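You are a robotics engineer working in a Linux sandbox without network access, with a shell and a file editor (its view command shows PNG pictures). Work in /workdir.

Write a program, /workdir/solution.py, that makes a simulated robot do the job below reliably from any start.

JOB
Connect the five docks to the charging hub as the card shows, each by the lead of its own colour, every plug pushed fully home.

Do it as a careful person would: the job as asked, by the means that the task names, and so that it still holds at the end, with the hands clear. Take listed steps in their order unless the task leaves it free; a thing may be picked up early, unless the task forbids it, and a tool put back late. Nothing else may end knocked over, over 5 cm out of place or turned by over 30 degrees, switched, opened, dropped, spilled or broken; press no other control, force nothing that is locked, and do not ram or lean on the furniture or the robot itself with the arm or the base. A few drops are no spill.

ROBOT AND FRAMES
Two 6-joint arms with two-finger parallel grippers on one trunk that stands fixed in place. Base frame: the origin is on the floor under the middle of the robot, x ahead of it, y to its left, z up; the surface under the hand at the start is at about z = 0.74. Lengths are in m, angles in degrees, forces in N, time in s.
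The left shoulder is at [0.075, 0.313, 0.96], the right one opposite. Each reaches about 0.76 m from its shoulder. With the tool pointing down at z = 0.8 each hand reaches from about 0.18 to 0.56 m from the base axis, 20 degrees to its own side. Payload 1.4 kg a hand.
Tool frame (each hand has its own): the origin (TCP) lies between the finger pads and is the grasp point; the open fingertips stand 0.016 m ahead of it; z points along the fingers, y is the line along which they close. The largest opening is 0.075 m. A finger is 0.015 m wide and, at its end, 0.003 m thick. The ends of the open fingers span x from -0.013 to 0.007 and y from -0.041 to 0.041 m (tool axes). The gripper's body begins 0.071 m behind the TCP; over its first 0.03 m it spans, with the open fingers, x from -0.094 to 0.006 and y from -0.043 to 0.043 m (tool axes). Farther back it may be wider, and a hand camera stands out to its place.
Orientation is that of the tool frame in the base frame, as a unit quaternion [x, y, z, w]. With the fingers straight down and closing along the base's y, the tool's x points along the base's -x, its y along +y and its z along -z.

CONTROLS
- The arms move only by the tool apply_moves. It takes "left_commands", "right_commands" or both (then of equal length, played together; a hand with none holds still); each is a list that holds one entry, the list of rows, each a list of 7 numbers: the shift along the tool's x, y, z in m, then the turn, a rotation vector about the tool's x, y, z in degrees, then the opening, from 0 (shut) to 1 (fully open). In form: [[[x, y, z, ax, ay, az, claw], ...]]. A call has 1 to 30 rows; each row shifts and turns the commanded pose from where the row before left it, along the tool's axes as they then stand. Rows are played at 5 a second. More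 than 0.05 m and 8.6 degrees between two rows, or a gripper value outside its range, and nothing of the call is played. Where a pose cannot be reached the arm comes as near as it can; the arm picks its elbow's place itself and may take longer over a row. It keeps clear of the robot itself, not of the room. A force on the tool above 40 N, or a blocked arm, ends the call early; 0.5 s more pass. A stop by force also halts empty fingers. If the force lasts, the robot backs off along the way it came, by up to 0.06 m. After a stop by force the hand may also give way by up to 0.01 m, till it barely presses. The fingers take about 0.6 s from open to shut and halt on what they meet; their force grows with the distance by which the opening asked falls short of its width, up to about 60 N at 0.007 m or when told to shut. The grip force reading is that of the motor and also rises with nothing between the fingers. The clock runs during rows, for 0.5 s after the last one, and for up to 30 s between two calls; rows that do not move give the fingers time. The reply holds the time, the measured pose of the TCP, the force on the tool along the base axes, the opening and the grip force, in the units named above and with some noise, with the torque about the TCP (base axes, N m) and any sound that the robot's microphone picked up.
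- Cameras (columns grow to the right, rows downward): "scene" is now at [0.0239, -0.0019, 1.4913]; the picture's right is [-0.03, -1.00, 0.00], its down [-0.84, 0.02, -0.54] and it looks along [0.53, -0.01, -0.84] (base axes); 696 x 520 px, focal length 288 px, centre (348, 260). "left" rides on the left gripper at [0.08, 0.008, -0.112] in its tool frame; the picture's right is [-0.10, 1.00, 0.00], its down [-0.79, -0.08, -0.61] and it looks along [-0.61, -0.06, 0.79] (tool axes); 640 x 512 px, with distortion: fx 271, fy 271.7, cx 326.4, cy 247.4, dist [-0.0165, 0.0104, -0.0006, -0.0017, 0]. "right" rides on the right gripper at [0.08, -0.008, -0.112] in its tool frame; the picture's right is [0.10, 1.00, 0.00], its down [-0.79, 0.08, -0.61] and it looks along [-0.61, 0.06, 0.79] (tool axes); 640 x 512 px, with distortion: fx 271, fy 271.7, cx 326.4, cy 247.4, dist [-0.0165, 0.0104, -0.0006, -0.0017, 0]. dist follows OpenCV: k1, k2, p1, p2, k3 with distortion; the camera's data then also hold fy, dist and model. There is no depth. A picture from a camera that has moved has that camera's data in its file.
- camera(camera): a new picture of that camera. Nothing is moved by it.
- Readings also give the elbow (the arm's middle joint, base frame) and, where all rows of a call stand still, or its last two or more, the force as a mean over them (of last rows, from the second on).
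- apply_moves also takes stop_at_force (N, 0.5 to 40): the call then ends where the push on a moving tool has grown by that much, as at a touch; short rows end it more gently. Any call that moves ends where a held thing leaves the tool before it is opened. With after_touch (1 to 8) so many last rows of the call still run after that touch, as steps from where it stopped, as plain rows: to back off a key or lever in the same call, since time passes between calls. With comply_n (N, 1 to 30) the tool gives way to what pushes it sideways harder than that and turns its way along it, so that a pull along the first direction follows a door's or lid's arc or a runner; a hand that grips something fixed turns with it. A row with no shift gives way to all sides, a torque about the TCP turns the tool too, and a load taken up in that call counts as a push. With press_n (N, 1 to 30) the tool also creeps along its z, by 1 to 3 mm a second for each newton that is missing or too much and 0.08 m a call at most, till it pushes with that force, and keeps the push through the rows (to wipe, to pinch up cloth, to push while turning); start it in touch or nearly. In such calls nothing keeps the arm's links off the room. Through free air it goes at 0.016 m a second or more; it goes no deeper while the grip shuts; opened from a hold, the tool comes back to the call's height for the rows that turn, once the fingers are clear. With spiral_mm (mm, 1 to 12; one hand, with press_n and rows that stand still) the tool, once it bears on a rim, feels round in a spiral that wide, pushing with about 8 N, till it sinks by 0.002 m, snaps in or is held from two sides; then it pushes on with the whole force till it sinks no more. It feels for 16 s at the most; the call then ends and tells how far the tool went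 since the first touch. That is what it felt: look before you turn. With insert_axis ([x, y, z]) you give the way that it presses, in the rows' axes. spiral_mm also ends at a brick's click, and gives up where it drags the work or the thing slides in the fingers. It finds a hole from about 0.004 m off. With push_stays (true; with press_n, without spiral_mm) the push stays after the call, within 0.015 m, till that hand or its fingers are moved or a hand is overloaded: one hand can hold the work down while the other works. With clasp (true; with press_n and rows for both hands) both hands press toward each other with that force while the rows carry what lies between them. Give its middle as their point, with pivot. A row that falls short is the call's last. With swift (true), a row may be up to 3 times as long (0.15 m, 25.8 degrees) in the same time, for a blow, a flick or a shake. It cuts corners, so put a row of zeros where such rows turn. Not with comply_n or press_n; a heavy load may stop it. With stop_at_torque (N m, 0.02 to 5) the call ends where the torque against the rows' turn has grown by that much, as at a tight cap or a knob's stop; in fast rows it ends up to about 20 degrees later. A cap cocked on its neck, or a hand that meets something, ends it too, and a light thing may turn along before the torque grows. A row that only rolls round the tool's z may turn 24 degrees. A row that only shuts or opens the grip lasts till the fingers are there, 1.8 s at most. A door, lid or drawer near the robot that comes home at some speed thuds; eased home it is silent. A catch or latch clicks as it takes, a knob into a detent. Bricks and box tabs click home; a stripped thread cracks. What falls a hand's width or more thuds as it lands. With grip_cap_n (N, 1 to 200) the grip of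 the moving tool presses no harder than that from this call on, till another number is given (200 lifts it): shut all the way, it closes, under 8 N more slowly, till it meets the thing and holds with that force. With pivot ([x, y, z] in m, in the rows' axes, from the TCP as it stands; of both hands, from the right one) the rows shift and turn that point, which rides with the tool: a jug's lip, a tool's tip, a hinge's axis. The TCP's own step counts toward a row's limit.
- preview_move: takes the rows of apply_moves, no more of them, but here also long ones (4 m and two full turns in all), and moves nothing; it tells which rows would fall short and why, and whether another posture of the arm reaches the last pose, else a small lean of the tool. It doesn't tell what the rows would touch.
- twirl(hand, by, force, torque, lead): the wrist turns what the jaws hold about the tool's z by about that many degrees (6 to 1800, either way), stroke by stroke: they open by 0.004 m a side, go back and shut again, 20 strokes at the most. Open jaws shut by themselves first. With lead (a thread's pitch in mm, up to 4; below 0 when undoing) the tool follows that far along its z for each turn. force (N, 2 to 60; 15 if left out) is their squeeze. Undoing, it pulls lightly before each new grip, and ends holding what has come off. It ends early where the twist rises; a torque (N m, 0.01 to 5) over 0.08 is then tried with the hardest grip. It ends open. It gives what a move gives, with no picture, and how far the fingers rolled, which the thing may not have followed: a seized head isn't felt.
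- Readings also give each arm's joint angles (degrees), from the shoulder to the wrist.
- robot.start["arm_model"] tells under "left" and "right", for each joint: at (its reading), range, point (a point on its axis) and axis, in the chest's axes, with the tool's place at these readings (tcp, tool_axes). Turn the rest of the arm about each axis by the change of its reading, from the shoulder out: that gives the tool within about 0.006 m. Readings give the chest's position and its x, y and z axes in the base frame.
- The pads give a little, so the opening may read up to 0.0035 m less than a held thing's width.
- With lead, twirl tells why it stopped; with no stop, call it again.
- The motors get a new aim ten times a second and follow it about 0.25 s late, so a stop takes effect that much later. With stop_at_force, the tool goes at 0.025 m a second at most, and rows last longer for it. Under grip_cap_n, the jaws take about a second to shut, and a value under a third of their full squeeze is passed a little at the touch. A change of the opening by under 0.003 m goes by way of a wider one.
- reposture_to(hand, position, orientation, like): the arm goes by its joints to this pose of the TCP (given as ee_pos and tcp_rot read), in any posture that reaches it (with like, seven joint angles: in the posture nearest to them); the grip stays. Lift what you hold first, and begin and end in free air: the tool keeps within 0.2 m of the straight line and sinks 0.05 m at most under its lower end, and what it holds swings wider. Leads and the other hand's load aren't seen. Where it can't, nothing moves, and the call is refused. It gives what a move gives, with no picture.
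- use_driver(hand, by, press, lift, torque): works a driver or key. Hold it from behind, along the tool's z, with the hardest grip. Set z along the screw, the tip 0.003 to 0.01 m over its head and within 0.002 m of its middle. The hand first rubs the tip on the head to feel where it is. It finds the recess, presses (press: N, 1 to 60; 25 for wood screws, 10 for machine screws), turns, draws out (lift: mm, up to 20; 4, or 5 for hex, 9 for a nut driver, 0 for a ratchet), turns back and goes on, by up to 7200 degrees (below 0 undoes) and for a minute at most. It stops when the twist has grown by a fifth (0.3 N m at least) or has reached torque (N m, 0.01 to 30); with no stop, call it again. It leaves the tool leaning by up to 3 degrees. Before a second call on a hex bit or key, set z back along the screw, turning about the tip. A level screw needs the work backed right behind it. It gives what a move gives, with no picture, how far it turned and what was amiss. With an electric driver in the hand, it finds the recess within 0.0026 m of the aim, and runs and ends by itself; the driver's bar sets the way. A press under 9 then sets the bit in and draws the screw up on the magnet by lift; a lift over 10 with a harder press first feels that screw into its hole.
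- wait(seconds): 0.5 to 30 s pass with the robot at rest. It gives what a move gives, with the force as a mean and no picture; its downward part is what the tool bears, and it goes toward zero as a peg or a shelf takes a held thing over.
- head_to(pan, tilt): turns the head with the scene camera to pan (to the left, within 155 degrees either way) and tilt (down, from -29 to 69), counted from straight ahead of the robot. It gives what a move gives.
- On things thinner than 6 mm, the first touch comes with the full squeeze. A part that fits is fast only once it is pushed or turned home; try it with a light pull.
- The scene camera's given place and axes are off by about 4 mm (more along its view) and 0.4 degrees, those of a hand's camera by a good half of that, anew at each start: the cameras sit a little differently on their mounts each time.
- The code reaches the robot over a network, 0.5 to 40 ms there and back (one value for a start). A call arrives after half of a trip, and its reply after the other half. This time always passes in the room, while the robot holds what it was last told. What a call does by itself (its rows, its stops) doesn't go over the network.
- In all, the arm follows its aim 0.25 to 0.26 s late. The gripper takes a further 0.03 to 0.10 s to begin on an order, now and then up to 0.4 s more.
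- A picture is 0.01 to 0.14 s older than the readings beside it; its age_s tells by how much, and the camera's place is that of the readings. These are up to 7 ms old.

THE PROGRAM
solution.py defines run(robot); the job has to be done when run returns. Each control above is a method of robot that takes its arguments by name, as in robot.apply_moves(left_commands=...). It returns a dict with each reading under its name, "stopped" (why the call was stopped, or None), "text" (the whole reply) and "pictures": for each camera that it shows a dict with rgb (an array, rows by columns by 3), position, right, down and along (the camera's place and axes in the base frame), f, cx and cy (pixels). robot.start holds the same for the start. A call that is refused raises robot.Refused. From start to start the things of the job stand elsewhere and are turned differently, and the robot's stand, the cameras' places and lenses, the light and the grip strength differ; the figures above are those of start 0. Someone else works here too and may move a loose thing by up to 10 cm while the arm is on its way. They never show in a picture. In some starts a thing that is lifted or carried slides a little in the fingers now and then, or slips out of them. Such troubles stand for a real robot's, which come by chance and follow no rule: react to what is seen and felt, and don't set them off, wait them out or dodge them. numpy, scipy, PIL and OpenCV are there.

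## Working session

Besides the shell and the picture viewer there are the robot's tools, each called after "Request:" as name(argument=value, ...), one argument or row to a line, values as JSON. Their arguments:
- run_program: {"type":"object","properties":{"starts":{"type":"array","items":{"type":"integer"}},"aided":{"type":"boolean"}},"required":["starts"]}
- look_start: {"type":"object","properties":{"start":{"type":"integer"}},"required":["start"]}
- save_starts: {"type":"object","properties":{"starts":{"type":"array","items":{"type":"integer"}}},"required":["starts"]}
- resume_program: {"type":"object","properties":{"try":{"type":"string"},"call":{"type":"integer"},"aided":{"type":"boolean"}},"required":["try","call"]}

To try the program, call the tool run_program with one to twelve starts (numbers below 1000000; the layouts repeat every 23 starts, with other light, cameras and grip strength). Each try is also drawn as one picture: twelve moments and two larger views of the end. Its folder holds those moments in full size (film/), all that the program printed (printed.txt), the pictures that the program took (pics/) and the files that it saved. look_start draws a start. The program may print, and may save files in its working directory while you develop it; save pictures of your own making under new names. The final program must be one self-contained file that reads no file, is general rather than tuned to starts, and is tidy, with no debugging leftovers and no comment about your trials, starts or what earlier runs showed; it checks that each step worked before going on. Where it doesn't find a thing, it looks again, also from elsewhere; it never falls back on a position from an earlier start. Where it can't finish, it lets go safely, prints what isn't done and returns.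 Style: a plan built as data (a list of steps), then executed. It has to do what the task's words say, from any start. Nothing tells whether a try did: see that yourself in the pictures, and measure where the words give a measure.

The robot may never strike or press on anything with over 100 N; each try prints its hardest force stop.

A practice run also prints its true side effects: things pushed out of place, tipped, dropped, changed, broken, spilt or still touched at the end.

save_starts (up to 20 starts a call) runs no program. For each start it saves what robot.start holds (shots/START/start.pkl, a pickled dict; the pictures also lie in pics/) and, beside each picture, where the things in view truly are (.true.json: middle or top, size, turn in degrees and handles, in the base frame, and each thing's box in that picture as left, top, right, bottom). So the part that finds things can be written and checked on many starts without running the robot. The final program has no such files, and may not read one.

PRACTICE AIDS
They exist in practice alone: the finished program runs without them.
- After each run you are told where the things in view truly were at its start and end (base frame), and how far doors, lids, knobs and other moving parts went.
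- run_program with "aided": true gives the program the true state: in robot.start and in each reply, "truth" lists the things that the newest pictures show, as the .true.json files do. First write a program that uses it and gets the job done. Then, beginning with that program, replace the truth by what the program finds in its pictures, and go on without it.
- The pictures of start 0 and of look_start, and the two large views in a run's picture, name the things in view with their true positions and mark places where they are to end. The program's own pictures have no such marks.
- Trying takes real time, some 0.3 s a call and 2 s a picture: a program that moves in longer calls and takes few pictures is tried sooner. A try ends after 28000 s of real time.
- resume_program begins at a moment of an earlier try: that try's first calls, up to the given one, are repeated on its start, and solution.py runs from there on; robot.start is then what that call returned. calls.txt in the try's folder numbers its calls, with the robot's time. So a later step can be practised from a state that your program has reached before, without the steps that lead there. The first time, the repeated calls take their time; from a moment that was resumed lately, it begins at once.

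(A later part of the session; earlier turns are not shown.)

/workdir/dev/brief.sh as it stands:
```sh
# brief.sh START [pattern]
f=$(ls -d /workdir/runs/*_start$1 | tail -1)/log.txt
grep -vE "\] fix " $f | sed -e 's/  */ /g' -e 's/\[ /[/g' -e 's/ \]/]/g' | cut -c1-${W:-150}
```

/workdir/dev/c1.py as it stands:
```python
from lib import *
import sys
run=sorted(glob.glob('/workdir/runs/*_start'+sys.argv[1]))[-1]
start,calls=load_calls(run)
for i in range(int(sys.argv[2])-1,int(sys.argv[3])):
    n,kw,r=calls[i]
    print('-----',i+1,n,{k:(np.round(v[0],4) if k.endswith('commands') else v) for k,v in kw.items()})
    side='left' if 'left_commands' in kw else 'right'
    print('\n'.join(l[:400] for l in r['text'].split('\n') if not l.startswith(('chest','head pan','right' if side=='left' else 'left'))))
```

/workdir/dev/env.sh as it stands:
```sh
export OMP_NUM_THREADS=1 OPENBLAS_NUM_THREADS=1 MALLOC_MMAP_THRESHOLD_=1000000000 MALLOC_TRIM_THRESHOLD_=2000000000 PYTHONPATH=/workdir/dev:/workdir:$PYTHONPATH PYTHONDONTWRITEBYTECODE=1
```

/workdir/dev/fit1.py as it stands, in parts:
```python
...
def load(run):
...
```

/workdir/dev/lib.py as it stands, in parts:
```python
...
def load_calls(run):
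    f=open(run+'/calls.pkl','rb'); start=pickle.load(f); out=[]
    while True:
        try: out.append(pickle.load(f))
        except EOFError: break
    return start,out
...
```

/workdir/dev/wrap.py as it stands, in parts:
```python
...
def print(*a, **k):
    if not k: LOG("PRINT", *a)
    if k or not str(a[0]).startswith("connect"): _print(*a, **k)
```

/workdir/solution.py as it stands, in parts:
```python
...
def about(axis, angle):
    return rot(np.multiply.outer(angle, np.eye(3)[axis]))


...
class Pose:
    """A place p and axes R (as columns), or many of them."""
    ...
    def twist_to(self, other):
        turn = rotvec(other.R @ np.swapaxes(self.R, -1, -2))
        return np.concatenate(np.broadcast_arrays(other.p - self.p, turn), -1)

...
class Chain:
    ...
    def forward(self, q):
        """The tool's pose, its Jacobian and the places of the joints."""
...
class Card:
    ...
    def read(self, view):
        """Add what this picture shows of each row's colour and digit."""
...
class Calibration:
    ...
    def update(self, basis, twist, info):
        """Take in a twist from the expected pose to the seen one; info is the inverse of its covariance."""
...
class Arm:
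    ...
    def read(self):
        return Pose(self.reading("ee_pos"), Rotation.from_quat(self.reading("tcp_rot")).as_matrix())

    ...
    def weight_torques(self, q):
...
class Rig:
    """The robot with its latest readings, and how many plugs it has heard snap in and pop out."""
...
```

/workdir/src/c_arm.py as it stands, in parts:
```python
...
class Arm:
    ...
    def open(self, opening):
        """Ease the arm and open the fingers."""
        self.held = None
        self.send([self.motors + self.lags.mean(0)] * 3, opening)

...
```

```bash
cd /workdir && . dev/env.sh && cat > dev/a1.py <<'E'
from lib import *
import sys
np.set_printoptions(precision=2,suppress=True,linewidth=230,formatter={'float':lambda v:'%5.2f'%v})
O=pickle.load(open('/workdir/dev/fol%s.pkl'%sys.argv[1],'rb'))
D=np.degrees
for o in O:
    if int(sys.argv[2])<=o['call']<=int(sys.argv[3]):
        a=o['aims']; 
        print(o['call'],o['side'][0],o['caller'][:8].ljust(8),'n%2d'%len(a),'move',D(o['m1']-o['m0']),'last',D(a[-1]-a[max(len(a)-4,0)]),'aim-m',D(a[-1]-o['m1']),'err',D(o['m1']-o['target'][-1]), (o['jac'][:3]@(o['m1']-o['target'][-1])*1000))
E
python dev/a1.py 117 57 121; cat dev/fric2.py | head -60
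```

```text
58 l insert   n26 move [29.25  1.06 -6.78 -5.78 -8.94 -27.33] last [ 2.14  0.92 -1.29  0.65  3.65  6.85] aim-m [ 0.39  1.20 -1.04  0.56  0.92  0.63] err [-0.07  0.02  0.24  0.20 -0.21  0.12] [-1.91  1.44 -1.61]
60 l line_up  n 8 move [-4.69 10.93 -14.83  1.76 -1.80 -4.81] last [-0.74  1.52 -2.81  1.08 -0.28 -0.72] aim-m [-0.59  1.13 -0.85  0.60 -0.77 -0.67] err [ 0.18  0.22 -0.13  0.06  0.07 -0.11] [-0.79 -0.98 -1.20]
62 l line_up  n 6 move [-0.62  0.11  0.09 -0.27 -0.44 -0.52] last [-0.37  0.77 -1.43  0.56 -0.26 -0.35] aim-m [-0.44  0.77 -0.60  0.56 -0.63 -0.38] err [-0.09  0.43 -0.29  0.06 -0.12 -0.33] [ 0.39  0.52 -2.28]
63 l line_up  n 6 move [ 0.04 -0.08  0.93 -0.60  0.20  0.26] last [-0.37  0.77 -1.43  0.56 -0.86 -0.35] aim-m [-0.42  0.57 -1.34  1.12 -0.66 -0.42] err [-0.05  0.34  0.65 -0.54  0.08 -0.07] [-2.10  2.34 -5.45]
64 l line_up  n 6 move [ 0.03 -0.60 -0.92  1.04 -0.06  0.10] last [-0.37  0.77 -1.43  0.56 -0.89 -0.35] aim-m [-0.41  0.94 -0.87  0.46 -0.66 -0.48] err [-0.02 -0.25 -0.27  0.50  0.02  0.03] [ 0.52 -0.08  2.87]
65 l push     n 6 move [-0.46  0.52 -2.03  0.57  0.06 -0.47] last [-0.49 -0.28 -0.54 -2.84  1.33  0.02] aim-m [-1.95 -1.23 -2.81 -8.74  4.21 -0.59] err [ 0.16 -1.14  0.35  0.01  0.35  0.17] [ 0.89 -1.26  8.02]
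66 l insert   n10 move [ 5.50 -10.98 17.72 -4.02  2.14  5.25] last [ 0.90 -1.60  2.01 -0.11  0.40  0.86] aim-m [ 0.63 -1.61  0.31 -0.17  0.92  0.90] err [-0.27  0.19  0.50 -0.60 -0.10 -0.20] [ 0.03  2.50 -3.20]
68 l line_up  n 8 move [-4.60 10.74 -15.40  2.72 -2.01 -4.52] last [-0.75  1.53 -2.81  1.08 -0.29 -0.72] aim-m [-0.47  1.18 -0.99  0.73 -0.66 -0.56] err [ 0.07 -0.17  0.05 -0.06 -0.08  0.01] [-0.10 -1.00  1.21]
70 l line_up  n 6 move [-0.31 -0.00  0.23 -0.29 -0.14 -0.28] last [-0.37  0.76 -1.42  0.56 -0.88 -0.35] aim-m [-0.50  1.39 -1.11  0.87 -0.53 -0.52] err [ 0.05 -0.25  0.14 -0.15 -0.06 -0.04] [ 0.10 -0.83  1.59]
71 l line_up  n 6 move [ 0.10  0.27  0.15 -0.07  0.14  0.23] last [-0.37  0.76 -1.42  0.56 -0.87 -0.35] aim-m [-0.64  1.30 -1.35  1.04 -0.64 -0.72] err [ 0.16  0.02  0.29 -0.22  0.08  0.18] [-1.38 -0.52 -1.25]
72 l line_up  n 6 move [-0.20 -0.05 -0.27  0.11 -0.15 -0.31] last [-0.37  0.76 -1.42  0.56 -0.89 -0.35] aim-m [-0.54  1.34 -1.26  1.08 -0.55 -0.55] err [-0.04 -0.03  0.01 -0.11 -0.07 -0.12] [ 0.48 -0.03  0.31]
73 l push     n 6 move [-0.72  0.52 -1.97  0.54  0.08 -0.50] last [-0.49 -0.28 -0.54 -2.84  1.33  0.02] aim-m [-1.80 -1.53 -3.45 -7.78  4.30 -0.51] err [-0.12 -0.91  0.68 -0.63  0.29 -0.02] [ 1.99  0.98  5.18]
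74 l push     n 8 move [-0.02  1.40 -2.07  0.90 -0.60 -0.55] last [ 2.20  1.28  2.39 12.80 -5.87 -0.04] aim-m [ 0.07  2.26 -0.63  1.84 -0.60 -0.57] err [ 0.44 -0.88  1.22 -0.80 -0.06 -0.02] [-3.36 -2.73  2.38]
76 l leave    n 5 move [ 0.43 -3.59  0.53  3.41  0.20  0.54] last [ 0.15 -1.17  0.06  1.17  0.26  0.14] aim-m [ 0.52 -1.66  0.44  1.01  0.84  0.69] err [-0.01  0.03  0.16  0.02  0.01  0.13] [-0.88  0.67 -1.15]
77 l look_ove n22 move [-41.85 -1.21 -22.22 26.49 -19.04 -37.22] last [ 0.06  5.51 -9.35  4.20 -0.09  0.08] aim-m [ 0.37  1.35 -1.29  1.25 -0.62  0.13] err [ 0.10  0.05  0.10 -0.31 -0.08  0.62] [ 0.90 -1.45 -0.74]
79 l look_ove n 7 move [12.94 -14.74 21.74 15.83  2.55 11.53] last [ 3.34 -2.20  3.58  3.05  0.54  3.14] aim-m [ 0.41 -1.34  0.38  0.64  0.68  0.82] err [-0.01 -0.02  0.26  0.31  0.12 -0.43] [-2.48  1.05 -0.56]
81 l look_ove n 8 move [28.72 19.87 -33.88 10.69  0.70 27.53] last [ 3.92  6.40 -11.28  4.38  0.08  3.69] aim-m [ 0.25  1.77 -1.73  1.02  0.65  0.37] err [ 0.14 -0.38  0.65 -0.27  0.07  0.35] [-1.41 -0.43  0.11]
83 l approach n28 move [-36.95 -2.69 32.79 -25.17 -30.46 -126.79] last [-0.00  3.40  3.33 -6.75  0.00  0.00] aim-m [-0.05  1.97 -0.37 -0.31 -0.95 -0.18] err [ 0.38 -0.52  1.10 -0.31  0.23  0.86] [-4.69 -2.45 -0.70]
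85 l touch_do n 6 move [-0.54  4.89 -0.29 -3.74 -0.23 -1.99] last [ 0.00  0.85  0.30 -1.16 -0.00  0.00] aim-m [-0.49  1.49 -0.32 -0.54 -0.84 -0.40] err [ 0.10  0.32  0.30  0.12 -0.03 -0.36] [-3.30 -1.06 -3.43]
86 l touch_do n 6 move [-0.21 -0.15 -0.85 -0.20 -0.01 -0.02] last [ 0.00  0.85  0.30 -1.16 -0.00  0.00] aim-m [-0.24  1.42  0.34 -0.43  0.15  0.50] err [-0.11  0.17 -0.55 -0.07 -0.04 -0.38] [ 3.56  0.89  0.86]
87 l touch_do n 6 move [ 0.25 -0.06  0.98 -0.49  0.06  0.55] last [ 0.00  0.85  0.30 -1.16 -0.00  0.00] aim-m [-0.12  1.36 -0.25  0.11  0.17  0.23] err [ 0.14  0.10  0.44 -0.56  0.02  0.17] [-0.97 -1.06 -2.46]
88 l touch_do n 3 move [-0.27  0.56 -0.42  0.40 -0.15 -0.34] last [-0.10  0.25 -0.19 -0.19 -0.02 -0.17] aim-m [-0.25  1.67 -0.73 -1.11  0.02 -0.33] err [-0.12 -0.27 -0.26  1.04 -0.13 -0.18] [-1.52  0.50  3.16]
90 l pick_up  n 4 move [ 0.10 -2.29 -0.87  2.97  0.17 -0.09] last [ 0.10 -1.26 -0.44  1.54  0.42  0.13] aim-m [-0.10 -1.70 -0.89  0.79  0.61  0.22] err [ 0.02  0.29 -0.12 -0.05  0.03 -0.16] [ 0.18 -0.07 -1.65]
92 l insert   n30 move [50.21  8.75 -19.85 -13.10 52.24 138.44] last [ 1.48  3.45 -6.38  3.96  3.70  6.91] aim-m [ 0.34  1.73 -2.02  1.43  0.95  0.93] err [-0.08 -0.17  1.06 -0.57 -0.22 -0.28] [-1.76  2.28 -3.58]
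94 l line_up  n 5 move [-2.04  7.52 -11.62  3.57 -1.24 -2.10] last [-0.78  2.30 -4.49  1.90 -0.28 -0.79] aim-m [-0.50  2.18 -2.57  1.45 -0.77 -0.48] err [ 0.13 -0.46  0.95 -0.23  0.00 -0.22] [-2.48  0.86 -0.38]
96 l line_up  n 5 move [-0.52  1.27 -2.15  1.05 -0.35 -0.07] last [-0.38  1.22 -2.40  1.04 -0.82 -0.38] aim-m [-0.42  1.52 -1.49  0.82 -0.60 -0.35] err [-0.04  0.51 -0.77  0.54 -0.16 -0.20] [-0.09  0.08 -1.46]
97 l line_up  n 6 move [ 0.07 -0.08  0.40 -0.53  0.29  0.22] last [-0.38  1.22 -2.40  1.04 -0.78 -0.38] aim-m [-0.47  1.24 -1.31  0.97 -0.56 -0.44] err [ 0.04  0.43 -0.37  0.01  0.13  0.01] [ 0.29 -0.30 -2.13]
98 l line_up  n 6 move [-0.01 -0.67  0.68 -0.10 -0.05  0.10] last [-0.38  1.22 -2.40  1.04 -0.81 -0.38] aim-m [-0.48  1.62 -1.71  1.05 -0.57 -0.57] err [ 0.02 -0.24  0.31 -0.09  0.08  0.11] [-0.32  0.22  0.74]
99 l push     n 6 move [-0.57  1.59 -5.40  2.92  0.03 -0.84] last [-0.69 -0.24 -0.36 -2.49  1.65  0.02] aim-m [-2.52 -1.29 -2.32 -8.38  5.11 -0.45] err [ 0.13 -1.07 -0.29  0.71  0.35 -0.05] [ 1.12 -1.44 11.38]
100 l insert   n 7 move [ 2.84 -8.81 16.45 -5.49  0.74  2.92] last [ 0.64 -1.96  2.42 -0.21  0.25  0.62] aim-m [ 0.27 -1.62 -0.21 -0.17  0.83  0.81] err [ 0.06  0.01  0.96 -0.54 -0.02  0.02] [-2.29  1.58 -4.60]
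102 l line_up  n 5 move [-2.26  7.58 -12.16  3.26 -1.58 -2.39] last [-0.78  2.41 -4.69  2.02 -0.27 -0.78] aim-m [-0.28  1.81 -1.69  1.23 -0.43 -0.32] err [-0.17 -0.24  0.24 -0.26 -0.34 -0.28] [ 0.89  0.25  1.14]
104 l line_up  n 6 move [-0.00  1.21 -1.35  1.28  0.35  0.46] last [-0.38  1.26 -2.49  1.09 -0.71 -0.38] aim-m [-0.45  1.12 -0.74  0.34 -0.43 -0.72] err [ 0.12  0.61 -0.85  0.80  0.11  0.31] [-1.33 -0.16 -2.06]
105 l line_up  n 6 move [ 0.00 -0.87  1.45 -1.31  0.08 -0.37] last [-0.38  1.26 -2.49  1.09 -0.73 -0.38] aim-m [-0.54  1.58 -1.59  1.09 -0.58 -0.58] err [ 0.13 -0.26  0.60 -0.50  0.20 -0.06] [-0.50 -0.41 -0.09]
106 l push     n 6 move [-0.73  1.94 -6.91  4.23 -0.12 -0.71] last [-0.69 -0.25 -0.36 -2.50  1.67  0.02] aim-m [-2.49 -1.51 -1.13 -8.91  5.12 -0.47] err [ 0.07 -0.85 -1.27  1.46  0.33 -0.10] [ 2.13 -1.60 13.78]
107 l insert   n 7 move [ 2.73 -8.67 16.31 -5.33  0.71  3.07] last [ 0.63 -2.03  2.41 -0.13  0.24  0.62] aim-m [ 0.43 -2.38  0.92 -0.87  0.83  0.69] err [-0.11  0.78 -0.57  0.38 -0.06  0.11] [ 0.08  1.20 -4.58]
109 l line_up  n 5 move [-1.89  6.06 -9.77  2.30 -0.76 -2.55] last [-0.78  2.48 -4.84  2.08 -0.27 -0.78] aim-m [-0.40  2.16 -2.50  1.52 -0.66 -0.28] err [-0.07 -0.63  1.21 -0.61 -0.07 -0.36] [-0.69  1.62  0.16]
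111 l line_up  n 6 move [-0.04  2.09 -3.21  1.83  0.24  0.38] last [-0.38  1.32 -2.59  1.14 -0.74 -0.38] aim-m [-0.61  1.02 -0.61  0.42 -0.65 -0.55] err [ 0.19  0.95 -1.49  0.90  0.24  0.15] [-0.42 -1.43 -1.89]
112 l line_up  n 6 move [-0.15 -0.69  0.76 -0.24 -0.36  0.01] last [-0.38  1.32 -2.59  1.14 -0.53 -0.38] aim-m [-0.58  1.06 -0.31  0.03 -0.70 -0.68] err [ 0.04  0.26 -0.74  0.67 -0.12  0.16] [-0.46 -0.69  0.72]
113 l push     n 6 move [-0.73  1.39 -3.87  1.23  0.19 -0.73] last [-0.69 -0.24 -0.35 -2.51  1.67  0.02] aim-m [-2.47 -1.76 -2.24 -7.30  5.13 -0.69] err [-0.02 -1.01  0.70 -0.49  0.31  0.10] [ 2.11 -0.54  6.71]
114 l insert   n 7 move [ 2.92 -9.33 16.30 -5.08  0.80  2.94] last [ 0.63 -1.96  2.58 -0.38  0.23  0.62] aim-m [ 0.39 -1.90  0.31 -0.37  0.70  0.57] err [-0.00 -0.07  0.50 -0.40  0.07  0.17] [-0.31  0.55 -1.54]
116 l line_up  n 5 move [-2.12  6.00 -8.03  0.41 -0.79 -2.45] last [-0.78  2.35 -4.59  2.86 -0.27 -0.78] aim-m [-0.38  1.68 -1.73  1.13 -0.58 -0.56] err [-0.14 -0.44  1.11 -0.76 -0.16 -0.11] [-0.05  1.49 -1.01]
118 l line_up  n 6 move [ 0.01  0.56 -0.45  0.37  0.13 -0.18] last [-0.38  1.24 -2.43  1.06 -0.70 -0.38] aim-m [-0.57  1.79 -2.30  1.52 -0.48 -0.51] err [ 0.15 -0.24  0.91 -0.62  0.08 -0.08] [-1.74 -0.03 -1.94]
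119 l line_up  n 6 move [-0.14 -0.21  0.09 -0.08 -0.07 -0.16] last [-0.38  1.24 -2.43  1.06 -0.71 -0.38] aim-m [-0.54  2.16 -2.99  2.02 -0.46 -0.30] err [ 0.02 -0.45  1.00 -0.70  0.02 -0.24] [-0.56  0.57 -0.36]
120 l push     n 6 move [-0.76  2.10 -5.35  2.25  0.11 -0.70] last [-0.69 -0.24 -0.36 -2.50  1.66  0.01] aim-m [-2.38 -1.80 -3.86 -6.93  5.00 -0.09] err [-0.07 -0.81  0.55 -0.63  0.37 -0.27] [ 2.94 -0.23  5.71]
121 l push     n 8 move [ 0.03  3.78 -6.58  3.48 -0.51 -0.23] last [ 3.08  1.10  1.57 11.31 -7.37 -0.03] aim-m [-0.13  1.48  1.74  1.09 -0.75 -0.46] err [ 0.51  0.54 -1.17  0.63  0.06  0.04] [-2.44 -4.59  0.48]
from aims import *
import sys
exec(open('src/c_arm.py').read())
D=[]
for run in sys.argv[1:]:
    st,calls=load_calls(run)
    class F: start=st
    rig=Rig(F)
    seg={'left':0,'right':0}; S={}
    for i,(n,kw,r) in enumerate(calls,1):
        if n=='reposture_to': seg[kw['hand']]=i
        S[i]=dict(seg)
    for i,s,n,a,b,c,r in aims(run):
        arm=rig.arms[s]; ch=arm.chain
        if r['stopped'] or n<4 or np.linalg.norm(c.twist_to(a)[:3])>0.035 or c.p[2]<0.775: continue
        q=ch.inverse(c,np.radians(r[s+'_joint angles'])[JOINTS],4)[0]; qa=ch.inverse(a,q,6)[0]
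        rows=calls[i-1][1][s+'_commands'][0]; P=a
        for w in rows[:-5:-1]: P=P*Pose(w[:3],rot(np.radians(w[3:6]))).inv()
        jac=ch.forward(q)[1]; Ad=np.eye(6); Ad[:3,3:]=np.cross(np.eye(3),c.p-[0.4,0,0.8]).T
        D.append((run[-3:]+s[0]+str(S[i][s]),q,qa-q,arm.weight_torques(q),qa-ch.inverse(P,qa,8)[0],np.linalg.solve(jac,Ad)))
segs=sorted({d[0] for d in D}); segs=[s for s in segs if sum(d[0]==s for d in D)>=12]; D=[d for d in D if d[0] in segs]
A=[];y=[];J=[]
for d in D:
    for j in range(6):
        if abs(d[4][j])>0.04:
            row=np.zeros(24+6*len(segs)); w=np.sign(d[4][j]); t=d[3][j]*(0<j<4)
            row[4*j:4*j+4]=[1,t,w,w*abs(t)]; k=24+6*segs.index(d[0]); row[k:k+6]=np.degrees(d[5][j])*np.repeat([0.001,np.pi/180],3)
            A.append(row); y.append(np.degrees(d[2][j])); J.append(j)
A=np.array(A);y=np.array(y);J=np.array(J); P=np.diag(np.r_[np.tile([1/0.5,1/0.5,0.01,0.1],6),np.tile([.1,.1,.1,.7,.7,.7],len(segs))]**2)*0.04
wt=np.ones(len(y))
for _ in range(6): x=np.linalg.solve(A.T@(A*wt[:,None])+P,A.T@(wt*y)); r=y-A@x; wt=1/(1+(r/0.2)**2)
for j in range(6): print(j,x[4*j:4*j+4].round(3),'res %.2f'%(1.48*np.median(np.abs(r[J==j]))))
for k,s in enumerate(segs): print(s,sum(d[0]==s for d in D),x[24+6*k:30+6*k].round(1))
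```

```bash
cd /workdir && . dev/env.sh && cat > dev/a2.py <<'E'
# regress the seen tool poses on the joints' last directions
from lib import *
import sys
from scipy.optimize import least_squares
G={}; exec(open('/workdir/runs/011_start117/solution.py').read().split('import pickle as _pickle')[0],G); globals().update({k:v for k,v in G.items() if not k.startswith('__')})
np.set_printoptions(precision=2,suppress=True,linewidth=230,formatter={'float':lambda v:'%5.2f'%v})
for s in sys.argv[1:]:
    run=sorted(glob.glob('/workdir/runs/*_start'+s))[-1]; st,calls=load_calls(run)
    V=[]; f=open(run+'/views.pkl','rb')
    while True:
        try: V.append(pickle.load(f))
        except EOFError: break
    O=pickle.load(open(f'/workdir/dev/fol{s}.pkl','rb'))
    class F: start=st
    rig=Rig(F)
    for side in ('left','right'):
        arm=rig.arms[side]; D=[]
        for v in V:
            if v['side']!=side or not v['fixed'] or v['tool'][0][0]<-0.13 or v['tool'][0][0]>0 or v['tool'][0][2]>0.075 or not -0.26<v['tool'][0][1]<0.34: continue
            o=[o for o in O if o['call']<=v['call'] and o['side']==side][-1]
            rig.state=calls[v['call']-1][2]; m=arm.motors
            D.append((m,Pose(*v['tool']),o['aims'][-1]-m,v['call']))
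        if len(D)<12: continue
        M=np.array([d[0] for d in D]); T=Pose([d[1].p for d in D],np.array([d[1].R for d in D])); L=np.array([d[2] for d in D]); W=arm.weight_torques(M)
        Lm=L-np.r_[0,0,0,0,0,0]
        def res(x,mode):
            base=Pose(x[:3],about(2,x[3])); q=M+x[4:10]+W*np.r_[0,x[10:14],0]
            if mode==1: q=q+np.clip(Lm/0.005,-1,1)*x[14:20]
            if mode==2: q=q+Lm*x[14:20]*50
            e=(base*arm.chain.forward(q)[0]).twist_to(T)*[1,1,1,.15,.15,.15]*1000
            return np.r_[e.ravel(),x[4:10]/0.03,x[10:14]/0.01,x[14:20]/0.005]
        x0=np.zeros(20); x0[:3]=(T.p-arm.chain.forward(M)[0].p).mean(0)
        for mode in (0,1,2):
            r=least_squares(res,x0,args=(mode,),loss='soft_l1'); e=r.fun[:6*len(D)].reshape(-1,6)
            print(s,side,len(D),mode,'rms',e.std(0),'back',np.degrees(r.x[14:20]),'off',np.degrees(r.x[4:10]))
E
python dev/a2.py 117 122 125 127
```

```text
Traceback (most recent call last):
  File "/workdir/dev/a2.py", line 21, in <module>
    rig.state=calls[v['call']-1][2]; m=arm.motors
                                       ^^^^^^^^^^
  File "<string>", line 943, in motors
  File "<string>", line 935, in read
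  File "<string>", line 932, in reading
KeyError: 'left_ee_pos'
```

```bash
cd /workdir && . dev/env.sh && sed -i "s/rig.state=calls\[v\['call'\]-1\]\[2\]/rig.state=[c[2] for c in calls[:v['call']] if 'left_ee_pos' in c[2]][-1]/" dev/a2.py && python dev/a2.py 117 122 125 127
```

```text
117 left 28 0 rms [ 0.74  1.06  0.93  0.47  0.35  0.35] back [ 0.00  0.00  0.00  0.00  0.00  0.00] off [-0.00 -0.90  0.44 -0.83  3.73  1.86]
117 left 28 1 rms [ 0.41  0.38  0.35  0.39  0.38  0.23] back [-0.16 -0.12  0.01 -0.00 -0.03 -0.09] off [-0.00 -0.75 -0.14 -0.26  3.47  1.33]
117 left 28 2 rms [ 0.44  0.44  0.38  0.40  0.37  0.20] back [-0.37 -0.09 -0.03 -0.06 -0.00 -0.15] off [-0.00 -0.94  0.01 -0.21  3.51  1.35]
117 right 17 0 rms [ 0.51  0.93  0.61  0.31  0.32  0.42] back [ 0.00  0.00  0.00  0.00  0.00  0.00] off [ 0.00 -0.62 -0.04 -0.55 -0.19  1.62]
117 right 17 1 rms [ 0.42  0.35  0.23  0.23  0.21  0.31] back [-0.16 -0.07  0.01 -0.06 -0.07 -0.07] off [ 0.00 -1.17  0.19 -0.63 -0.21  1.67]
117 right 17 2 rms [ 0.42  0.41  0.26  0.28  0.21  0.35] back [-0.31 -0.06 -0.00 -0.07 -0.04 -0.09] off [-0.00 -1.03  0.13 -0.67 -0.19  1.68]
122 left 22 0 rms [ 0.78  0.93  0.41  0.43  0.33  0.35] back [ 0.00  0.00  0.00  0.00  0.00  0.00] off [-0.00 -0.63 -0.09 -4.43 -2.09  4.43]
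122 left 22 1 rms [ 0.38  0.41  0.32  0.40  0.33  0.28] back [-0.15 -0.06 -0.03 -0.01 -0.04 -0.05] off [ 0.00 -0.50 -0.94 -4.34 -2.19  4.10]
122 left 22 2 rms [ 0.37  0.43  0.33  0.40  0.33  0.27] back [-0.38 -0.05 -0.05 -0.01 -0.05 -0.08] off [-0.00 -0.50 -0.84 -4.29 -2.19  4.11]
122 right 57 0 rms [ 0.32  0.60  0.24  0.19  0.19  0.37] back [ 0.00  0.00  0.00  0.00  0.00  0.00] off [ 0.00 -0.58  0.83 -2.47  0.47 -1.71]
122 right 57 1 rms [ 0.23  0.30  0.18  0.19  0.13  0.21] back [-0.13 -0.04 -0.01 -0.01 -0.02  0.01] off [ 0.00 -0.72  0.50 -2.37  0.30 -2.04]
122 right 57 2 rms [ 0.24  0.38  0.19  0.19  0.13  0.24] back [-0.23 -0.04 -0.01 -0.01  0.01  0.04] off [ 0.00 -0.67  0.55 -2.40  0.32 -1.99]
125 left 49 0 rms [ 0.61  1.03  0.61  0.51  0.54  0.58] back [ 0.00  0.00  0.00  0.00  0.00  0.00] off [ 0.00 -1.82  0.41 -2.12 -0.14  1.09]
125 left 49 1 rms [ 0.39  0.69  0.41  0.50  0.54  0.37] back [-0.18 -0.09 -0.04 -0.08 -0.11 -0.11] off [-0.00 -1.47 -0.22 -1.88 -0.30  0.78]
125 left 49 2 rms [ 0.38  0.63  0.40  0.50  0.51  0.35] back [-0.52 -0.08 -0.06 -0.10 -0.22 -0.17] off [-0.00 -1.34 -0.28 -1.86 -0.29  0.74]
125 right 19 0 rms [ 0.33  0.88  0.52  0.42  0.23  0.31] back [ 0.00  0.00  0.00  0.00  0.00  0.00] off [-0.00  0.27  0.43  0.89  2.00  1.56]
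125 right 19 1 rms [ 0.31  0.59  0.29  0.43  0.15  0.27] back [-0.13 -0.08  0.01  0.04  0.00  0.01] off [ 0.00 -0.31  0.41  1.15  1.92  1.38]
125 right 19 2 rms [ 0.25  0.53  0.32  0.47  0.14  0.25] back [-0.26 -0.09 -0.01  0.02  0.05  0.01] off [-0.00 -0.25  0.30  1.22  1.91  1.33]
127 left 34 0 rms [ 0.96  1.03  0.75  0.27  0.34  0.45] back [ 0.00  0.00  0.00  0.00  0.00  0.00] off [ 0.00 -0.71  0.12  1.60 -0.32  0.74]
127 left 34 1 rms [ 0.56  0.52  0.27  0.23  0.31  0.34] back [-0.15 -0.10  0.00  0.02  0.01 -0.02] off [ 0.00 -0.29 -0.51  1.82 -0.49  0.39]
127 left 34 2 rms [ 0.56  0.55  0.29  0.22  0.34  0.36] back [-0.38 -0.08 -0.02  0.00  0.04 -0.04] off [ 0.00 -0.51 -0.45  1.85 -0.50  0.40]
```

```bash
cd /workdir && W=135 sh dev/brief.sh 125 | grep -vE "\] (front|down) " | head -250
```

```text
[9 16] seen 4 oh95(43,-341,z6,a113) od94(120,-308,z6,a114)
[11 19] seen 3 oh95(44,-343,z6,a113) od94(120,-308,z6,a114) gd86(-18,-328,z6,a125) gh85(-87,-375,z6,a123)
[17 34] seen 1 rh90(160,431,z5,a-98) rd85(239,419,z6,a-98) oh95(44,-343,z6,a113) od94(120,-308,z6,a114) gd86(-18,-328,z6,a125) gh85(-87
[19 38] seen 0 bd95(-34,293,z6,a-84) bh94(-118,285,z6,a-85) rh90(160,431,z5,a-98) rd85(239,419,z6,a-98) yd90(-41,383,z6,a-79) yh80(-123
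[21 46] hover insert bd95(-34,293,z6,a-84) bh94(-117,285,z6,a-85) [-2.8132 -1.9484 0.0092]
[21 46] HOLD blue hub insert left cost 0.0 [-0.1182 0.2964 0.0185] tilt 25 heading -85 None
[24 52] took gap 17.0 [-0.1617 -0.8451 -0.5356] height 0.5 plug z 6.3
[32 63] push 7 [3.4 -0.2 3.9] tongue 9.5
[33 66] push 16.0 [-0.7 -0.1 -2.2] tongue 9.5
[34 70] push 22.0 [-1. 2.5 -9.7] tongue 9.5
[35 74] push 27.0 [-1.3 3.3 -9.6] tongue 9.5
[41 82] push 7 [2.8 -0.1 3.2] tongue 9.5
[42 85] heard: snap
[42 85] push 16.0 [5.5 -0.8 2.5] tongue 9.5
[42 85] SEATED blue hub
[46 91] seen 0 bd87(-36,236,z6,a-83) rh90(160,431,z5,a-98) rd85(239,419,z6,a-98) yd85(-59,224,z6,a-76) yh84(-186,336,z6,a-95) oh95(44,-
[48 99] hover insert bd87(-36,238,z7,a-83) [-3.0819 0.6638 1.1636]
[50 101] hover insert bd87(-36,239,z6,a-83) [-0.4141 -1.494 0.9291]
[50 101] HOLD blue dock insert left cost 2.1 [-0.0376 0.2524 0.0178] tilt 40 heading -83 None
[53 106] took gap 12.7 [1.4437 -0.5241 -0.6014] height 0.4 plug z 5.9
[57 111] PRINT connect blue dock: it is not seen in the fingers
[62 119] seen 0 bd81(-87,257,z6,a-34) rh90(160,431,z5,a-98) rd85(239,419,z6,a-98) yd89(-57,224,z6,a-81) yh84(-186,336,z6,a-95) oh95(44,
[64 125] hover insert bd81(-86,257,z6,a-32) [-1.3016 0.9913 -0.9616]
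[64 125] HOLD blue dock insert left cost 0.3 [-0.0964 0.2634 0.0184] tilt 30 heading -32 None
[67 130] took gap 13.0 [1.643 -0.1059 0.2462] height 1.3 plug z 6.0
[75 140] push 7 [1.2 -0.1 2.5] tongue 6.5
[81 149] push 7 [1.3 -0.3 2.1] tongue 6.5
[88 160] push 7 [0.3 1.1 0.7] tongue 6.5
[94 169] push 7 [0.9 1.6 2.2] tongue 6.5
[101 179] push 7 [0.3 0.2 1.9] tongue 6.5
[102 182] PRINT connect blue dock: it did not go into its socket
[107 190] seen 0 bd80(-88,270,z6,a-27) rh90(160,431,z5,a-98) rd85(239,419,z6,a-98) yd88(-56,240,z6,a-85) yh87(-185,335,z5,a-97) oh95(44
[109 196] hover insert bd80(-88,271,z7,a-27) [-2.1992 -1.3935 -0.2715]
[109 196] HOLD blue dock insert left cost 1.1 [-0.0991 0.2762 0.0184] tilt 30 heading -27 None
[112 202] took gap 13.0 [2.0689 -0.915 -0.096] height 0.9 plug z 6.9
[120 212] push 7 [1.4 -0.1 2.3] tongue 6.5
[126 220] push 7 [2. 1.1 3.7] tongue 6.5
[132 229] push 7 [1.2 0.5 2.1] tongue 6.5
[138 238] push 7 [0.9 0.9 2.2] tongue 6.5
[143 245] push 7 [0.8 -0.4 1.8] tongue 6.5
[144 248] PRINT connect blue dock: it did not go into its socket
[149 255] seen 0 bd79(-85,275,z6,a-19) rh90(160,431,z5,a-98) rd85(239,419,z6,a-98) yd91(-56,242,z6,a-83) yh87(-186,335,z5,a-97) oh95(44
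[151 262] hover insert bd91(-84,275,z6,a-18) [-0.6148 -1.692 -0.2205]
[151 262] HOLD blue dock insert left cost 1.3 [-0.0961 0.277 0.0184] tilt 30 heading -8 None
[154 267] took gap 12.9 [-1.0441 0.0076 -0.0337] height 1.0 plug z 5.6
[162 276] push 7 [2.2 0.1 2.6] tongue 6.5
[163 279] heard: snap
[163 279] push 16.0 [4.1 -1.2 0.5] tongue 6.5
[163 279] SEATED blue dock
[167 286] hover insert yh92(-186,336,z6,a-97) yd91(-56,242,z6,a-83) [-3.4905 -0.9335 -0.9472]
[167 286] HOLD yellow hub insert left cost 0.2 [-0.1841 0.3475 0.0185] tilt 25 heading -97 None
[170 292] took gap 17.1 [1.0085 -0.5822 -0.3601] height 0.6 plug z 5.8
[178 306] push 7 [4.4 -0.7 5.8] tongue 9.5
[179 308] push 16.0 [-2. 3.5 -13.4] tongue 9.5
[180 312] push 22.0 [-1.1 4.2 -10.7] tongue 9.5
[181 316] push 27.0 [-0.9 5.8 -12.8] tongue 9.5
[188 325] push 7 [4.9 -1. 5.4] tongue 9.5
[189 327] push 16.0 [-0.9 3.5 -12.2] tongue 9.5
[190 331] push 22.0 [0.2 2.3 -11.4] tongue 9.5
[191 335] push 27.0 [0. 2.9 -12.1] tongue 9.5
[197 342] push 7 [4.2 0.2 3.2] tongue 9.5
[198 345] push 16.0 [3. 0.5 -0.7] tongue 9.5
[199 348] heard: snap
[199 348] push 22.0 [7.7 -1.9 -1.] tongue 9.5
[199 348] SEATED yellow hub
[203 354] seen 2 rh90(160,430,z6,a-101) rd85(239,419,z6,a-98) yd94(-51,229,z6,a5) oh95(44,-343,z6,a113) od94(120,-308,z6,a114) gd86(-18
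[205 359] hover insert yd94(-52,229,z6,a5) [1.0042 -1.2597 2.2115]
[205 359] HOLD yellow dock insert left cost 1.3 [-0.0645 0.228 0.0184] tilt 30 heading 5 None
[208 364] took gap 12.8 [2.9847 0.2645 1.6721] height 2.7 plug z 6.5
[218 378] push 7 [4.7 0.7 2.4] tongue 10.5
[219 381] heard: snap
[219 381] push 16.0 [8.2 -1.3 -0.2] tongue 10.5
[219 381] SEATED yellow dock
[223 389] hover drag rh90(152,432,z8,a-99) rd85(232,420,z3,a-97) [-4.4942 -0.8108 -6.1464]
[223 389] HOLD red hub drag left cost 4.6 [0.1885 0.452 0.0176] tilt 42 heading -0 [-0.0553 0.4497 0.0216]
[227 397] pinched gap 0.1 [1.2174 0.6969 -7.1755]
[227 397] PRINT connect red hub: the fingers missed the cable
[231 402] hover drag rh90(154,442,z7,a-96) rd71(231,432,z5,a-102) [-1.9526 -0.7719 -2.0784]
[231 402] HOLD red hub drag left cost 4.7 [0.1857 0.4687 0.0176] tilt 42 heading -29 [-0.0613 0.4552 0.0216]
[234 408] pinched gap 0.0 [1.1376 -0.8734 -7.6913]
[234 408] PRINT connect red hub: the fingers missed the cable
[238 414] hover drag rd79(239,417,z3,a-94) rh70(161,429,z3,a-99) [-1.3134 -0.3419 -0.6586]
[240 418] hover drag rd79(239,417,z3,a-94) rh70(161,429,z3,a-99) [-4.4748 4.1199 -4.6223]
[240 418] HOLD red hub drag left cost 5.2 [0.1687 0.5699 0.0176] tilt 42 heading 40 [-0.0937 0.5639 0.0216]
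[243 423] pinched gap 0.0 [0.5274 0.0345 -6.6146]
[243 423] PRINT connect red hub: the fingers missed the cable
[247 428] hover drag rd79(237,420,z3,a-97) rh70(161,431,z2,a-100) [-1.4423 -4.3505 -4.029]
[247 428] HOLD red hub drag left cost 4.7 [0.1627 0.5001 0.0176] tilt 42 heading 56 [-0.0808 0.4988 0.0216]
[250 434] pinched gap 0.0 [2.633 1.4019 -2.8032]
[250 434] PRINT connect red hub: the fingers missed the cable
[254 438] hover drag rd79(237,420,z3,a-97) rh70(161,431,z2,a-100) [-1.6336 2.652 0.9146]
[256 443] hover drag rd79(235,416,z3,a-97) rh70(161,430,z2,a-102) [-0.7354 -1.0489 -2.4758]
[256 443] HOLD red hub drag left cost 5.5 [0.1912 0.4444 0.0176] tilt 42 heading 22 [-0.0583 0.4442 0.0216]
[259 450] pinched gap 0.0 [-1.5536 2.7881 -6.978]
[259 450] PRINT connect red hub: the fingers missed the cable
[263 456] hover drag rd79(234,421,z3,a-99) rh70(154,436,z9,a-95) [-3.3223 -1.9517 -4.4187]
[263 456] HOLD red hub drag left cost 5.1 [0.1661 0.5405 0.0176] tilt 42 heading 52 [-0.0845 0.5337 0.0216]
[268 466] pinched gap 0.0 [-4.399 1.952 -6.2041]
[268 466] PRINT connect red hub: the fingers missed the cable
[272 471] hover drag rd83(153,432,z8,a-99) rh80(233,418,z3,a-97) [-0.8412 -0.75 -2.8735]
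[274 476] hover drag rh80(236,417,z3,a-99) rd83(161,430,z2,a-102) [-1.1996 0.3393 -0.079]
[276 480] hover drag rh84(162,435,z3,a-99) rd83(236,423,z4,a-97) [-0.5008 1.3447 -0.6543]
[278 483] hover drag rh84(153,433,z9,a-98) rd83(235,419,z3,a-97) [0.5952 0.1087 -0.0167]
[280 486] hover drag rd83(236,417,z3,a-96) rh84(162,431,z2,a-101) [0.9227 -0.5903 0.0066]
[280 486] HOLD red dock drag left cost 6.1 [0.1977 0.4454 0.0176] tilt 42 heading 29 [-0.136 0.4598 0.0216]
[284 495] pinched gap 0.1 [-1.8761 1.3874 -7.3418]
[284 495] PRINT connect red dock: the fingers missed the cable
[288 500] hover drag rd81(155,442,z7,a-95) rh74(230,430,z5,a-102) [-1.1855 1.4836 0.4651]
[290 505] hover drag rh84(163,432,z2,a-98) rd80(236,421,z4,a-99) [1.4074 2.5021 3.7356]
[292 509] hover drag rd82(155,443,z7,a-96) rh80(230,431,z4,a-103) [-2.6865 0.5996 -3.1002]
[292 509] HOLD red dock drag left cost 4.9 [0.1856 0.4684 0.0176] tilt 42 heading -28 [-0.0602 0.4542 0.0216]
[295 516] pinched gap 0.0 [0.9067 -1.8574 -7.7233]
[295 516] PRINT connect red dock: the fingers missed the cable
[299 523] hover drag rd82(155,443,z7,a-96) rh80(230,431,z4,a-103) [-1.7006 -0.5681 -2.6154]
[299 523] HOLD red dock drag left cost 4.7 [0.1765 0.5763 0.0176] tilt 42 heading 54 [-0.0824 0.5612 0.0216]
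[304 532] pinched gap 0.0 [-5.9965 3.0124 -7.098]
[304 532] PRINT connect red dock: the fingers missed the cable
[308 537] hover drag rd74(236,419,z3,a-97) rh63(162,434,z2,a-102) [-2.7383 -3.3359 -6.6121]
[308 537] HOLD red dock drag left cost 5.5 [0.1625 0.5002 0.0176] tilt 42 heading 55 [-0.1455 0.5128 0.0216]
[313 547] pinched gap 0.0 [3.2122 -0.1468 -3.0109]
[313 547] PRINT connect red dock: the fingers missed the cable
[317 555] hover drag rd82(154,444,z7,a-99) rh74(230,429,z4,a-100) [-4.3483 -0.7155 -4.4427]
[319 562] hover drag rd82(154,444,z7,a-99) rh74(230,429,z4,a-100) [-1.6562 -0.2797 -1.3865]
[319 562] HOLD red dock drag left cost 5.1 [0.1689 0.532 0.0176] tilt 42 heading 57 [-0.0767 0.5166 0.0216]
[324 572] pinched gap 0.0 [1.3244 1.6686 -3.2436]
[324 572] PRINT connect red dock: the fingers missed the cable
[328 579] hover drag rd83(153,441,z7,a-100) rh80(232,420,z3,a-97) [-2.3131 0.9723 -4.746]
[330 584] hover drag rd68(227,435,z5,a-99) rh83(153,441,z7,a-100) [-7.0443 3.9899 -7.8224]
[330 584] HOLD red dock drag left cost 5.3 [0.1866 0.5946 0.0176] tilt 42 heading 9 [-0.1437 0.5694 0.0225]
[335 595] pinched gap 0.2 [-0.8081 -0.9955 -7.8859]
[335 595] PRINT connect red dock: the fingers missed the cable
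[340 607] hover shift gd88(-19,-328,z5,a124) gh85(-88,-375,z6,a124) [-1.3401 0.2811 -0.4987]
[340 607] HOLD green hub shift right cost 3.0 [-0.0938 -0.3662 0.0184] tilt 20 heading -56 [-0.07 -0.1643 0.0194]
[343 613] took gap 17.0 [-1.3517 -0.7263 -1.803] height -0.8 plug z 5.8
[351 629] hover insert gh87(-70,-181,z5,a79) [-0.8199 -0.1507 -0.627]
[353 632] hover insert gh94(-71,-181,z5,a80) [-1.5269 -0.0978 -1.5753]
[353 632] HOLD green hub insert right cost 0.1 [-0.0726 -0.1921 0.0185] tilt 25 heading 80 None
[356 638] took gap 16.8 [-1.3243 0.4643 -2.4152] height -1.4 plug z 5.2
[365 651] push 7 [4.1 -0.7 3.5] tongue 9.5
[366 654] heard: snap
[366 654] push 16.0 [7.8 0.6 0.] tongue 9.5
[366 654] SEATED green hub
[370 660] seen 3 rd68(227,435,z5,a-99) rh83(153,441,z7,a-100) oh95(43,-343,z6,a114) od94(120,-308,z6,a114)
[372 663] seen 4 rd68(227,435,z5,a-99) rh83(153,441,z7,a-100) oh95(43,-341,z6,a113) od94(120,-309,z6,a113) gd89(-3,-293,z6,a9)
[374 669] hover insert gd89(-1,-292,z5,a10) [-0.3178 -0.7438 -1.1245]
[374 669] HOLD green dock insert right cost 0.3 [-0.0136 -0.2942 0.0184] tilt 30 heading 10 None
[377 674] took gap 13.0 [0.4495 -0.2278 -1.7416] height -0.7 plug z 4.9
[385 685] push 7 [2.3 -1.9 2.8] tongue 10.5
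[386 688] push 16.0 [5.4 1. -0.1] tongue 10.5
[387 692] heard: snap
[387 692] push 22.0 [8.9 -1.3 -0.3] tongue 10.5
[387 692] SEATED green dock
[391 700] hover drag od94(120,-307,z5,a114) oh95(45,-341,z6,a113) [0.4665 1.3061 -3.3587]
[393 707] hover insert oh95(44,-344,z5,a113) od94(121,-312,z5,a112) [-1.2184 -1.4671 -0.4621]
[393 707] HOLD orange hub insert right cost 2.1 [0.0425 -0.3557 0.0185] tilt 25 heading 83 None
[396 713] took gap 17.2 [0.2616 0.5541 -2.4775] height -1.5 plug z 5.0
[405 728] push 7 [3. 0.2 3.1] tongue 9.5
[406 731] push 16.0 [-0.4 0.5 -0.4] tongue 9.5
[407 735] push 22.0 [-0.4 0.8 -0.4] tongue 9.5
[408 737] !! apply_moves stopped in row 10 (right hand): the arm was blocked; the commanded pos []
[408 737] push 27.0 [2.8 -1.1 2.3] tongue 9.5
[415 747] push 7 [5. -2.2 4.5] tongue 9.5
[416 750] heard: snap
[416 750] push 16.0 [7.4 -0.6 2.6] tongue 9.5
[416 750] SEATED orange hub
[420 758] seen 4 rd68(227,435,z5,a-99) rh83(153,441,z7,a-100) od95(106,-301,z6,a-5)
[422 761] hover insert od95(106,-301,z6,a-5) [-1.0147 2.9793 -2.1042]
[422 761] HOLD orange dock insert right cost 2.7 [0.0934 -0.3024 0.0184] tilt 30 heading 5 None
[425 767] took gap 13.5 [2.7153 -1.363 -1.3545] height -0.3 plug z 5.7
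[432 780] push 7 [1.8 -1.7 3.5] tongue 6.5
[437 787] push 7 [1.7 -1. 2.8] tongue 6.5
[443 796] push 7 [0.4 -1.1 1.3] tongue 6.5
[446 801] PRINT CAPPED
[446 801] real 1688 cpu 125
```

```bash
cd /workdir && W=150 sh dev/brief.sh 125 | awk -F'[][ ]' '($2>=24&&$2<=42)||($2>=170&&$2<=199)||($2>=396&&$2<=416)' ; . dev/env.sh; python dev/a1.py 125 176 181 | cut -c1-230; python dev/c1.py 125 178 179 | grep -E "force|torque|ee_pos|rot"; python dev/show.py 1.2 3 170,170,470,400 125:172 176 183 185 193 195
```

```text
[24 52] took gap 17.0 [-0.1617 -0.8451 -0.5356] height 0.5 plug z 6.3
[26 53] held 1 fit 0.49 [-1.8 -0.1 0.4] [-0.1 0.6 -0.3] front 9.7 rear z -6.3 | free 0.48 [-1.5 -0.1 0.6]
[28 58] held 0 fit 0.66 [-0.3 -0. 0.4] [0.1 -0.8 0.4] front 10.0 rear z -6.6 | free 0.67 [-2.4 0. 1.7]
[30 60] front [-1.3947 -1.5014 0.9074]
[31 62] front [-1.1115 0.2164 -0.0575]
[32 63] push 7 [3.4 -0.2 3.9] tongue 9.5
[33 66] push 16.0 [-0.7 -0.1 -2.2] tongue 9.5
[34 70] push 22.0 [-1. 2.5 -9.7] tongue 9.5
[35 74] push 27.0 [-1.3 3.3 -9.6] tongue 9.5
[37 76] held 0 fit 0.65 [-0.5 0. 0.4] [0.2 -1.2 0.] front 10.5 rear z -6.8 | free 0.71 [-1.2 0. 1.1]
[39 78] front [1.1173 -3.5721 2.0755]
[40 80] front [-0.6559 -0.1849 0.1967]
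[41 82] push 7 [2.8 -0.1 3.2] tongue 9.5
[42 85] heard: snap
[42 85] push 16.0 [5.5 -0.8 2.5] tongue 9.5
[42 85] SEATED blue hub
[170 292] took gap 17.1 [1.0085 -0.5822 -0.3601] height 0.6 plug z 5.8
[172 294] held 0 fit 0.81 [0.4 -0.1 0.] [-0.2 -0.4 -0.] front 7.1 rear z -5.8 | free 0.81 [0.5 -0.1 -0.]
[174 300] held 2 fit 0.78 [0.4 -0. -0.1] [-0. -0.9 0.4] front 6.7 rear z -5.5 | free 0.82 [-0.6 -0. 0.5]
[176 302] front [-3.0704 1.3545 -0.7528]
[177 304] front [-1.2514 -0.663 0.1185]
[178 306] push 7 [4.4 -0.7 5.8] tongue 9.5
[179 308] push 16.0 [-2. 3.5 -13.4] tongue 9.5
[180 312] push 22.0 [-1.1 4.2 -10.7] tongue 9.5
[181 316] push 27.0 [-0.9 5.8 -12.8] tongue 9.5
[183 318] held 0 fit 0.86 [-0.4 -0. 0.3] [0.1 0.1 -0.] front 7.2 rear z -5.8 | free 0.86 [-0.8 -0. 0.5]
[185 319] front [-1.3078 -0.3302 1.3939]
[186 321] front [-1.3168 0.6804 -1.0556]
[187 323] front [0.3947 0.1759 -0.2725]
[188 325] push 7 [4.9 -1. 5.4] tongue 9.5
[189 327] push 16.0 [-0.9 3.5 -12.2] tongue 9.5
[190 331] push 22.0 [0.2 2.3 -11.4] tongue 9.5
[191 335] push 27.0 [0. 2.9 -12.1] tongue 9.5
[193 336] held 0 fit 0.84 [-0.2 0. 0.1] [-0. 0.2 -0.] front 7.4 rear z -6.0 | free 0.86 [-0.6 0. 0.4]
[195 339] front [-2.3966 -1.3663 1.3917]
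[196 340] front [-0.8073 -0.6565 -0.4617]
[197 342] push 7 [4.2 0.2 3.2] tongue 9.5
[198 345] push 16.0 [3. 0.5 -0.7] tongue 9.5
[199 348] heard: snap
[199 348] push 22.0 [7.7 -1.9 -1.] tongue 9.5
[199 348] SEATED yellow hub
[396 713] took gap 17.2 [0.2616 0.5541 -2.4775] height -1.5 plug z 5.0
[398 714] held 2 fit 0.59 [7.5 -0. 0.9] [-0.5 -1.3 -0.3] front 0.2 rear z -6.3 | free 0.65 [3.2 -0.1 3.3]
[401 723] held 0 fit 0.57 [0.2 0.2 -0.1] [-0.1 0.6 0.1] front -0.1 rear z -6.4 | free 0.55 [0.3 0.2 -0.1]
[403 725] front [-2.7112 -2.4277 -1.1021]
[404 726] front [0.2859 -0.0131 -0.4132]
[405 728] push 7 [3. 0.2 3.1] tongue 9.5
[406 731] push 16.0 [-0.4 0.5 -0.4] tongue 9.5
[407 735] push 22.0 [-0.4 0.8 -0.4] tongue 9.5
[408 737] !! apply_moves stopped in row 10 (right hand): the arm was blocked; the commanded pos []
[408 737] push 27.0 [2.8 -1.1 2.3] tongue 9.5
[410 739] held 0 fit 0.60 [0.2 0. -0.1] [-0. -0.2 0.2] front -0.3 rear z -6.3 | free 0.60 [0.5 0. -0.2]
[412 741] front [2.809 -0.9931 3.1453]
[413 744] front [1.8304 -2.6444 0.2827]
[414 745] front [0.3875 -0.4113 0.6934]
[415 747] push 7 [5. -2.2 4.5] tongue 9.5
[416 750] heard: snap
[416 750] push 16.0 [7.4 -0.6 2.6] tongue 9.5
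[416 750] SEATED orange hub
177 l line_up  n 5 move [-0.03  0.42 -0.98  0.16 -0.07  0.04] last [-0.40  1.41 -2.81  1.27 -0.16 -0.40] aim-m [-0.59  1.81 -1.75  0.64 -0.71 -0.86] err [ 0.20 -0.30  0.59 -0.34  0.21  0.03] [-1.29 -0.63  0.09]
178 l push     n 6 move [-0.93  2.48 -6.16  2.71 -0.07 -1.07] last [-0.72 -0.23 -0.32 -2.43  1.86  0.00] aim-m [-2.52 -1.50 -2.82 -7.20  5.59 -0.52] err [-0.02 -0.78  0.38 -0.38  0.32 -0.33] [ 2.37 -0.69  5.77]
179 l push     n 8 move [ 0.09  2.99 -2.02  1.56 -0.51 -0.85] last [ 3.25  1.04  1.39 11.01 -8.26 -0.00] aim-m [-0.30  2.85 -4.22  2.57 -0.60 -0.25] err [ 0.64 -1.11  5.07 -2.00 -0.05 -0.59] [-11.12  3.16 -13.77]
180 l push     n 8 move [-0.20  0.37 -1.41  1.31 -0.09  0.91] last [ 4.46  1.43  1.91 15.14 -11.36 -0.00] aim-m [-0.10  2.47 -2.81  1.27 -0.51  0.45] err [ 0.45 -0.74  3.66 -0.69 -0.15  0.31] [-10.40  4.13 -11.10]
181 l push     n 8 move [-0.09  0.51 -0.60  0.36 -0.03 -0.86] last [ 5.48  1.75  2.34 18.59 -13.94 -0.00] aim-m [-0.01  1.95 -2.20  0.91 -0.48 -0.29] err [ 0.36 -0.22  3.06 -0.33 -0.18 -0.55] [-10.19  5.75 -13.20]
left_ee_pos: [0.4504, -0.1022, 0.7897]
left_tcp_rot: [0.013, 0.979, 0.004, 0.204]
left_contact_force: [-6.4, -3.0, -1.4]
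left_mean force: [-6.08, -2.05, -1.25]
left_wrist_torque: [0.02, 0.11, 0.02]
left_grasp_force: 59.1
left_ee_pos: [0.444, -0.098, 0.7707]
left_tcp_rot: [0.025, 0.982, 0.018, 0.186]
left_contact_force: [-2.0, 3.1, 0.0]
left_wrist_torque: [-0.01, -0.01, 0.0]
left_grasp_force: 60.1
```

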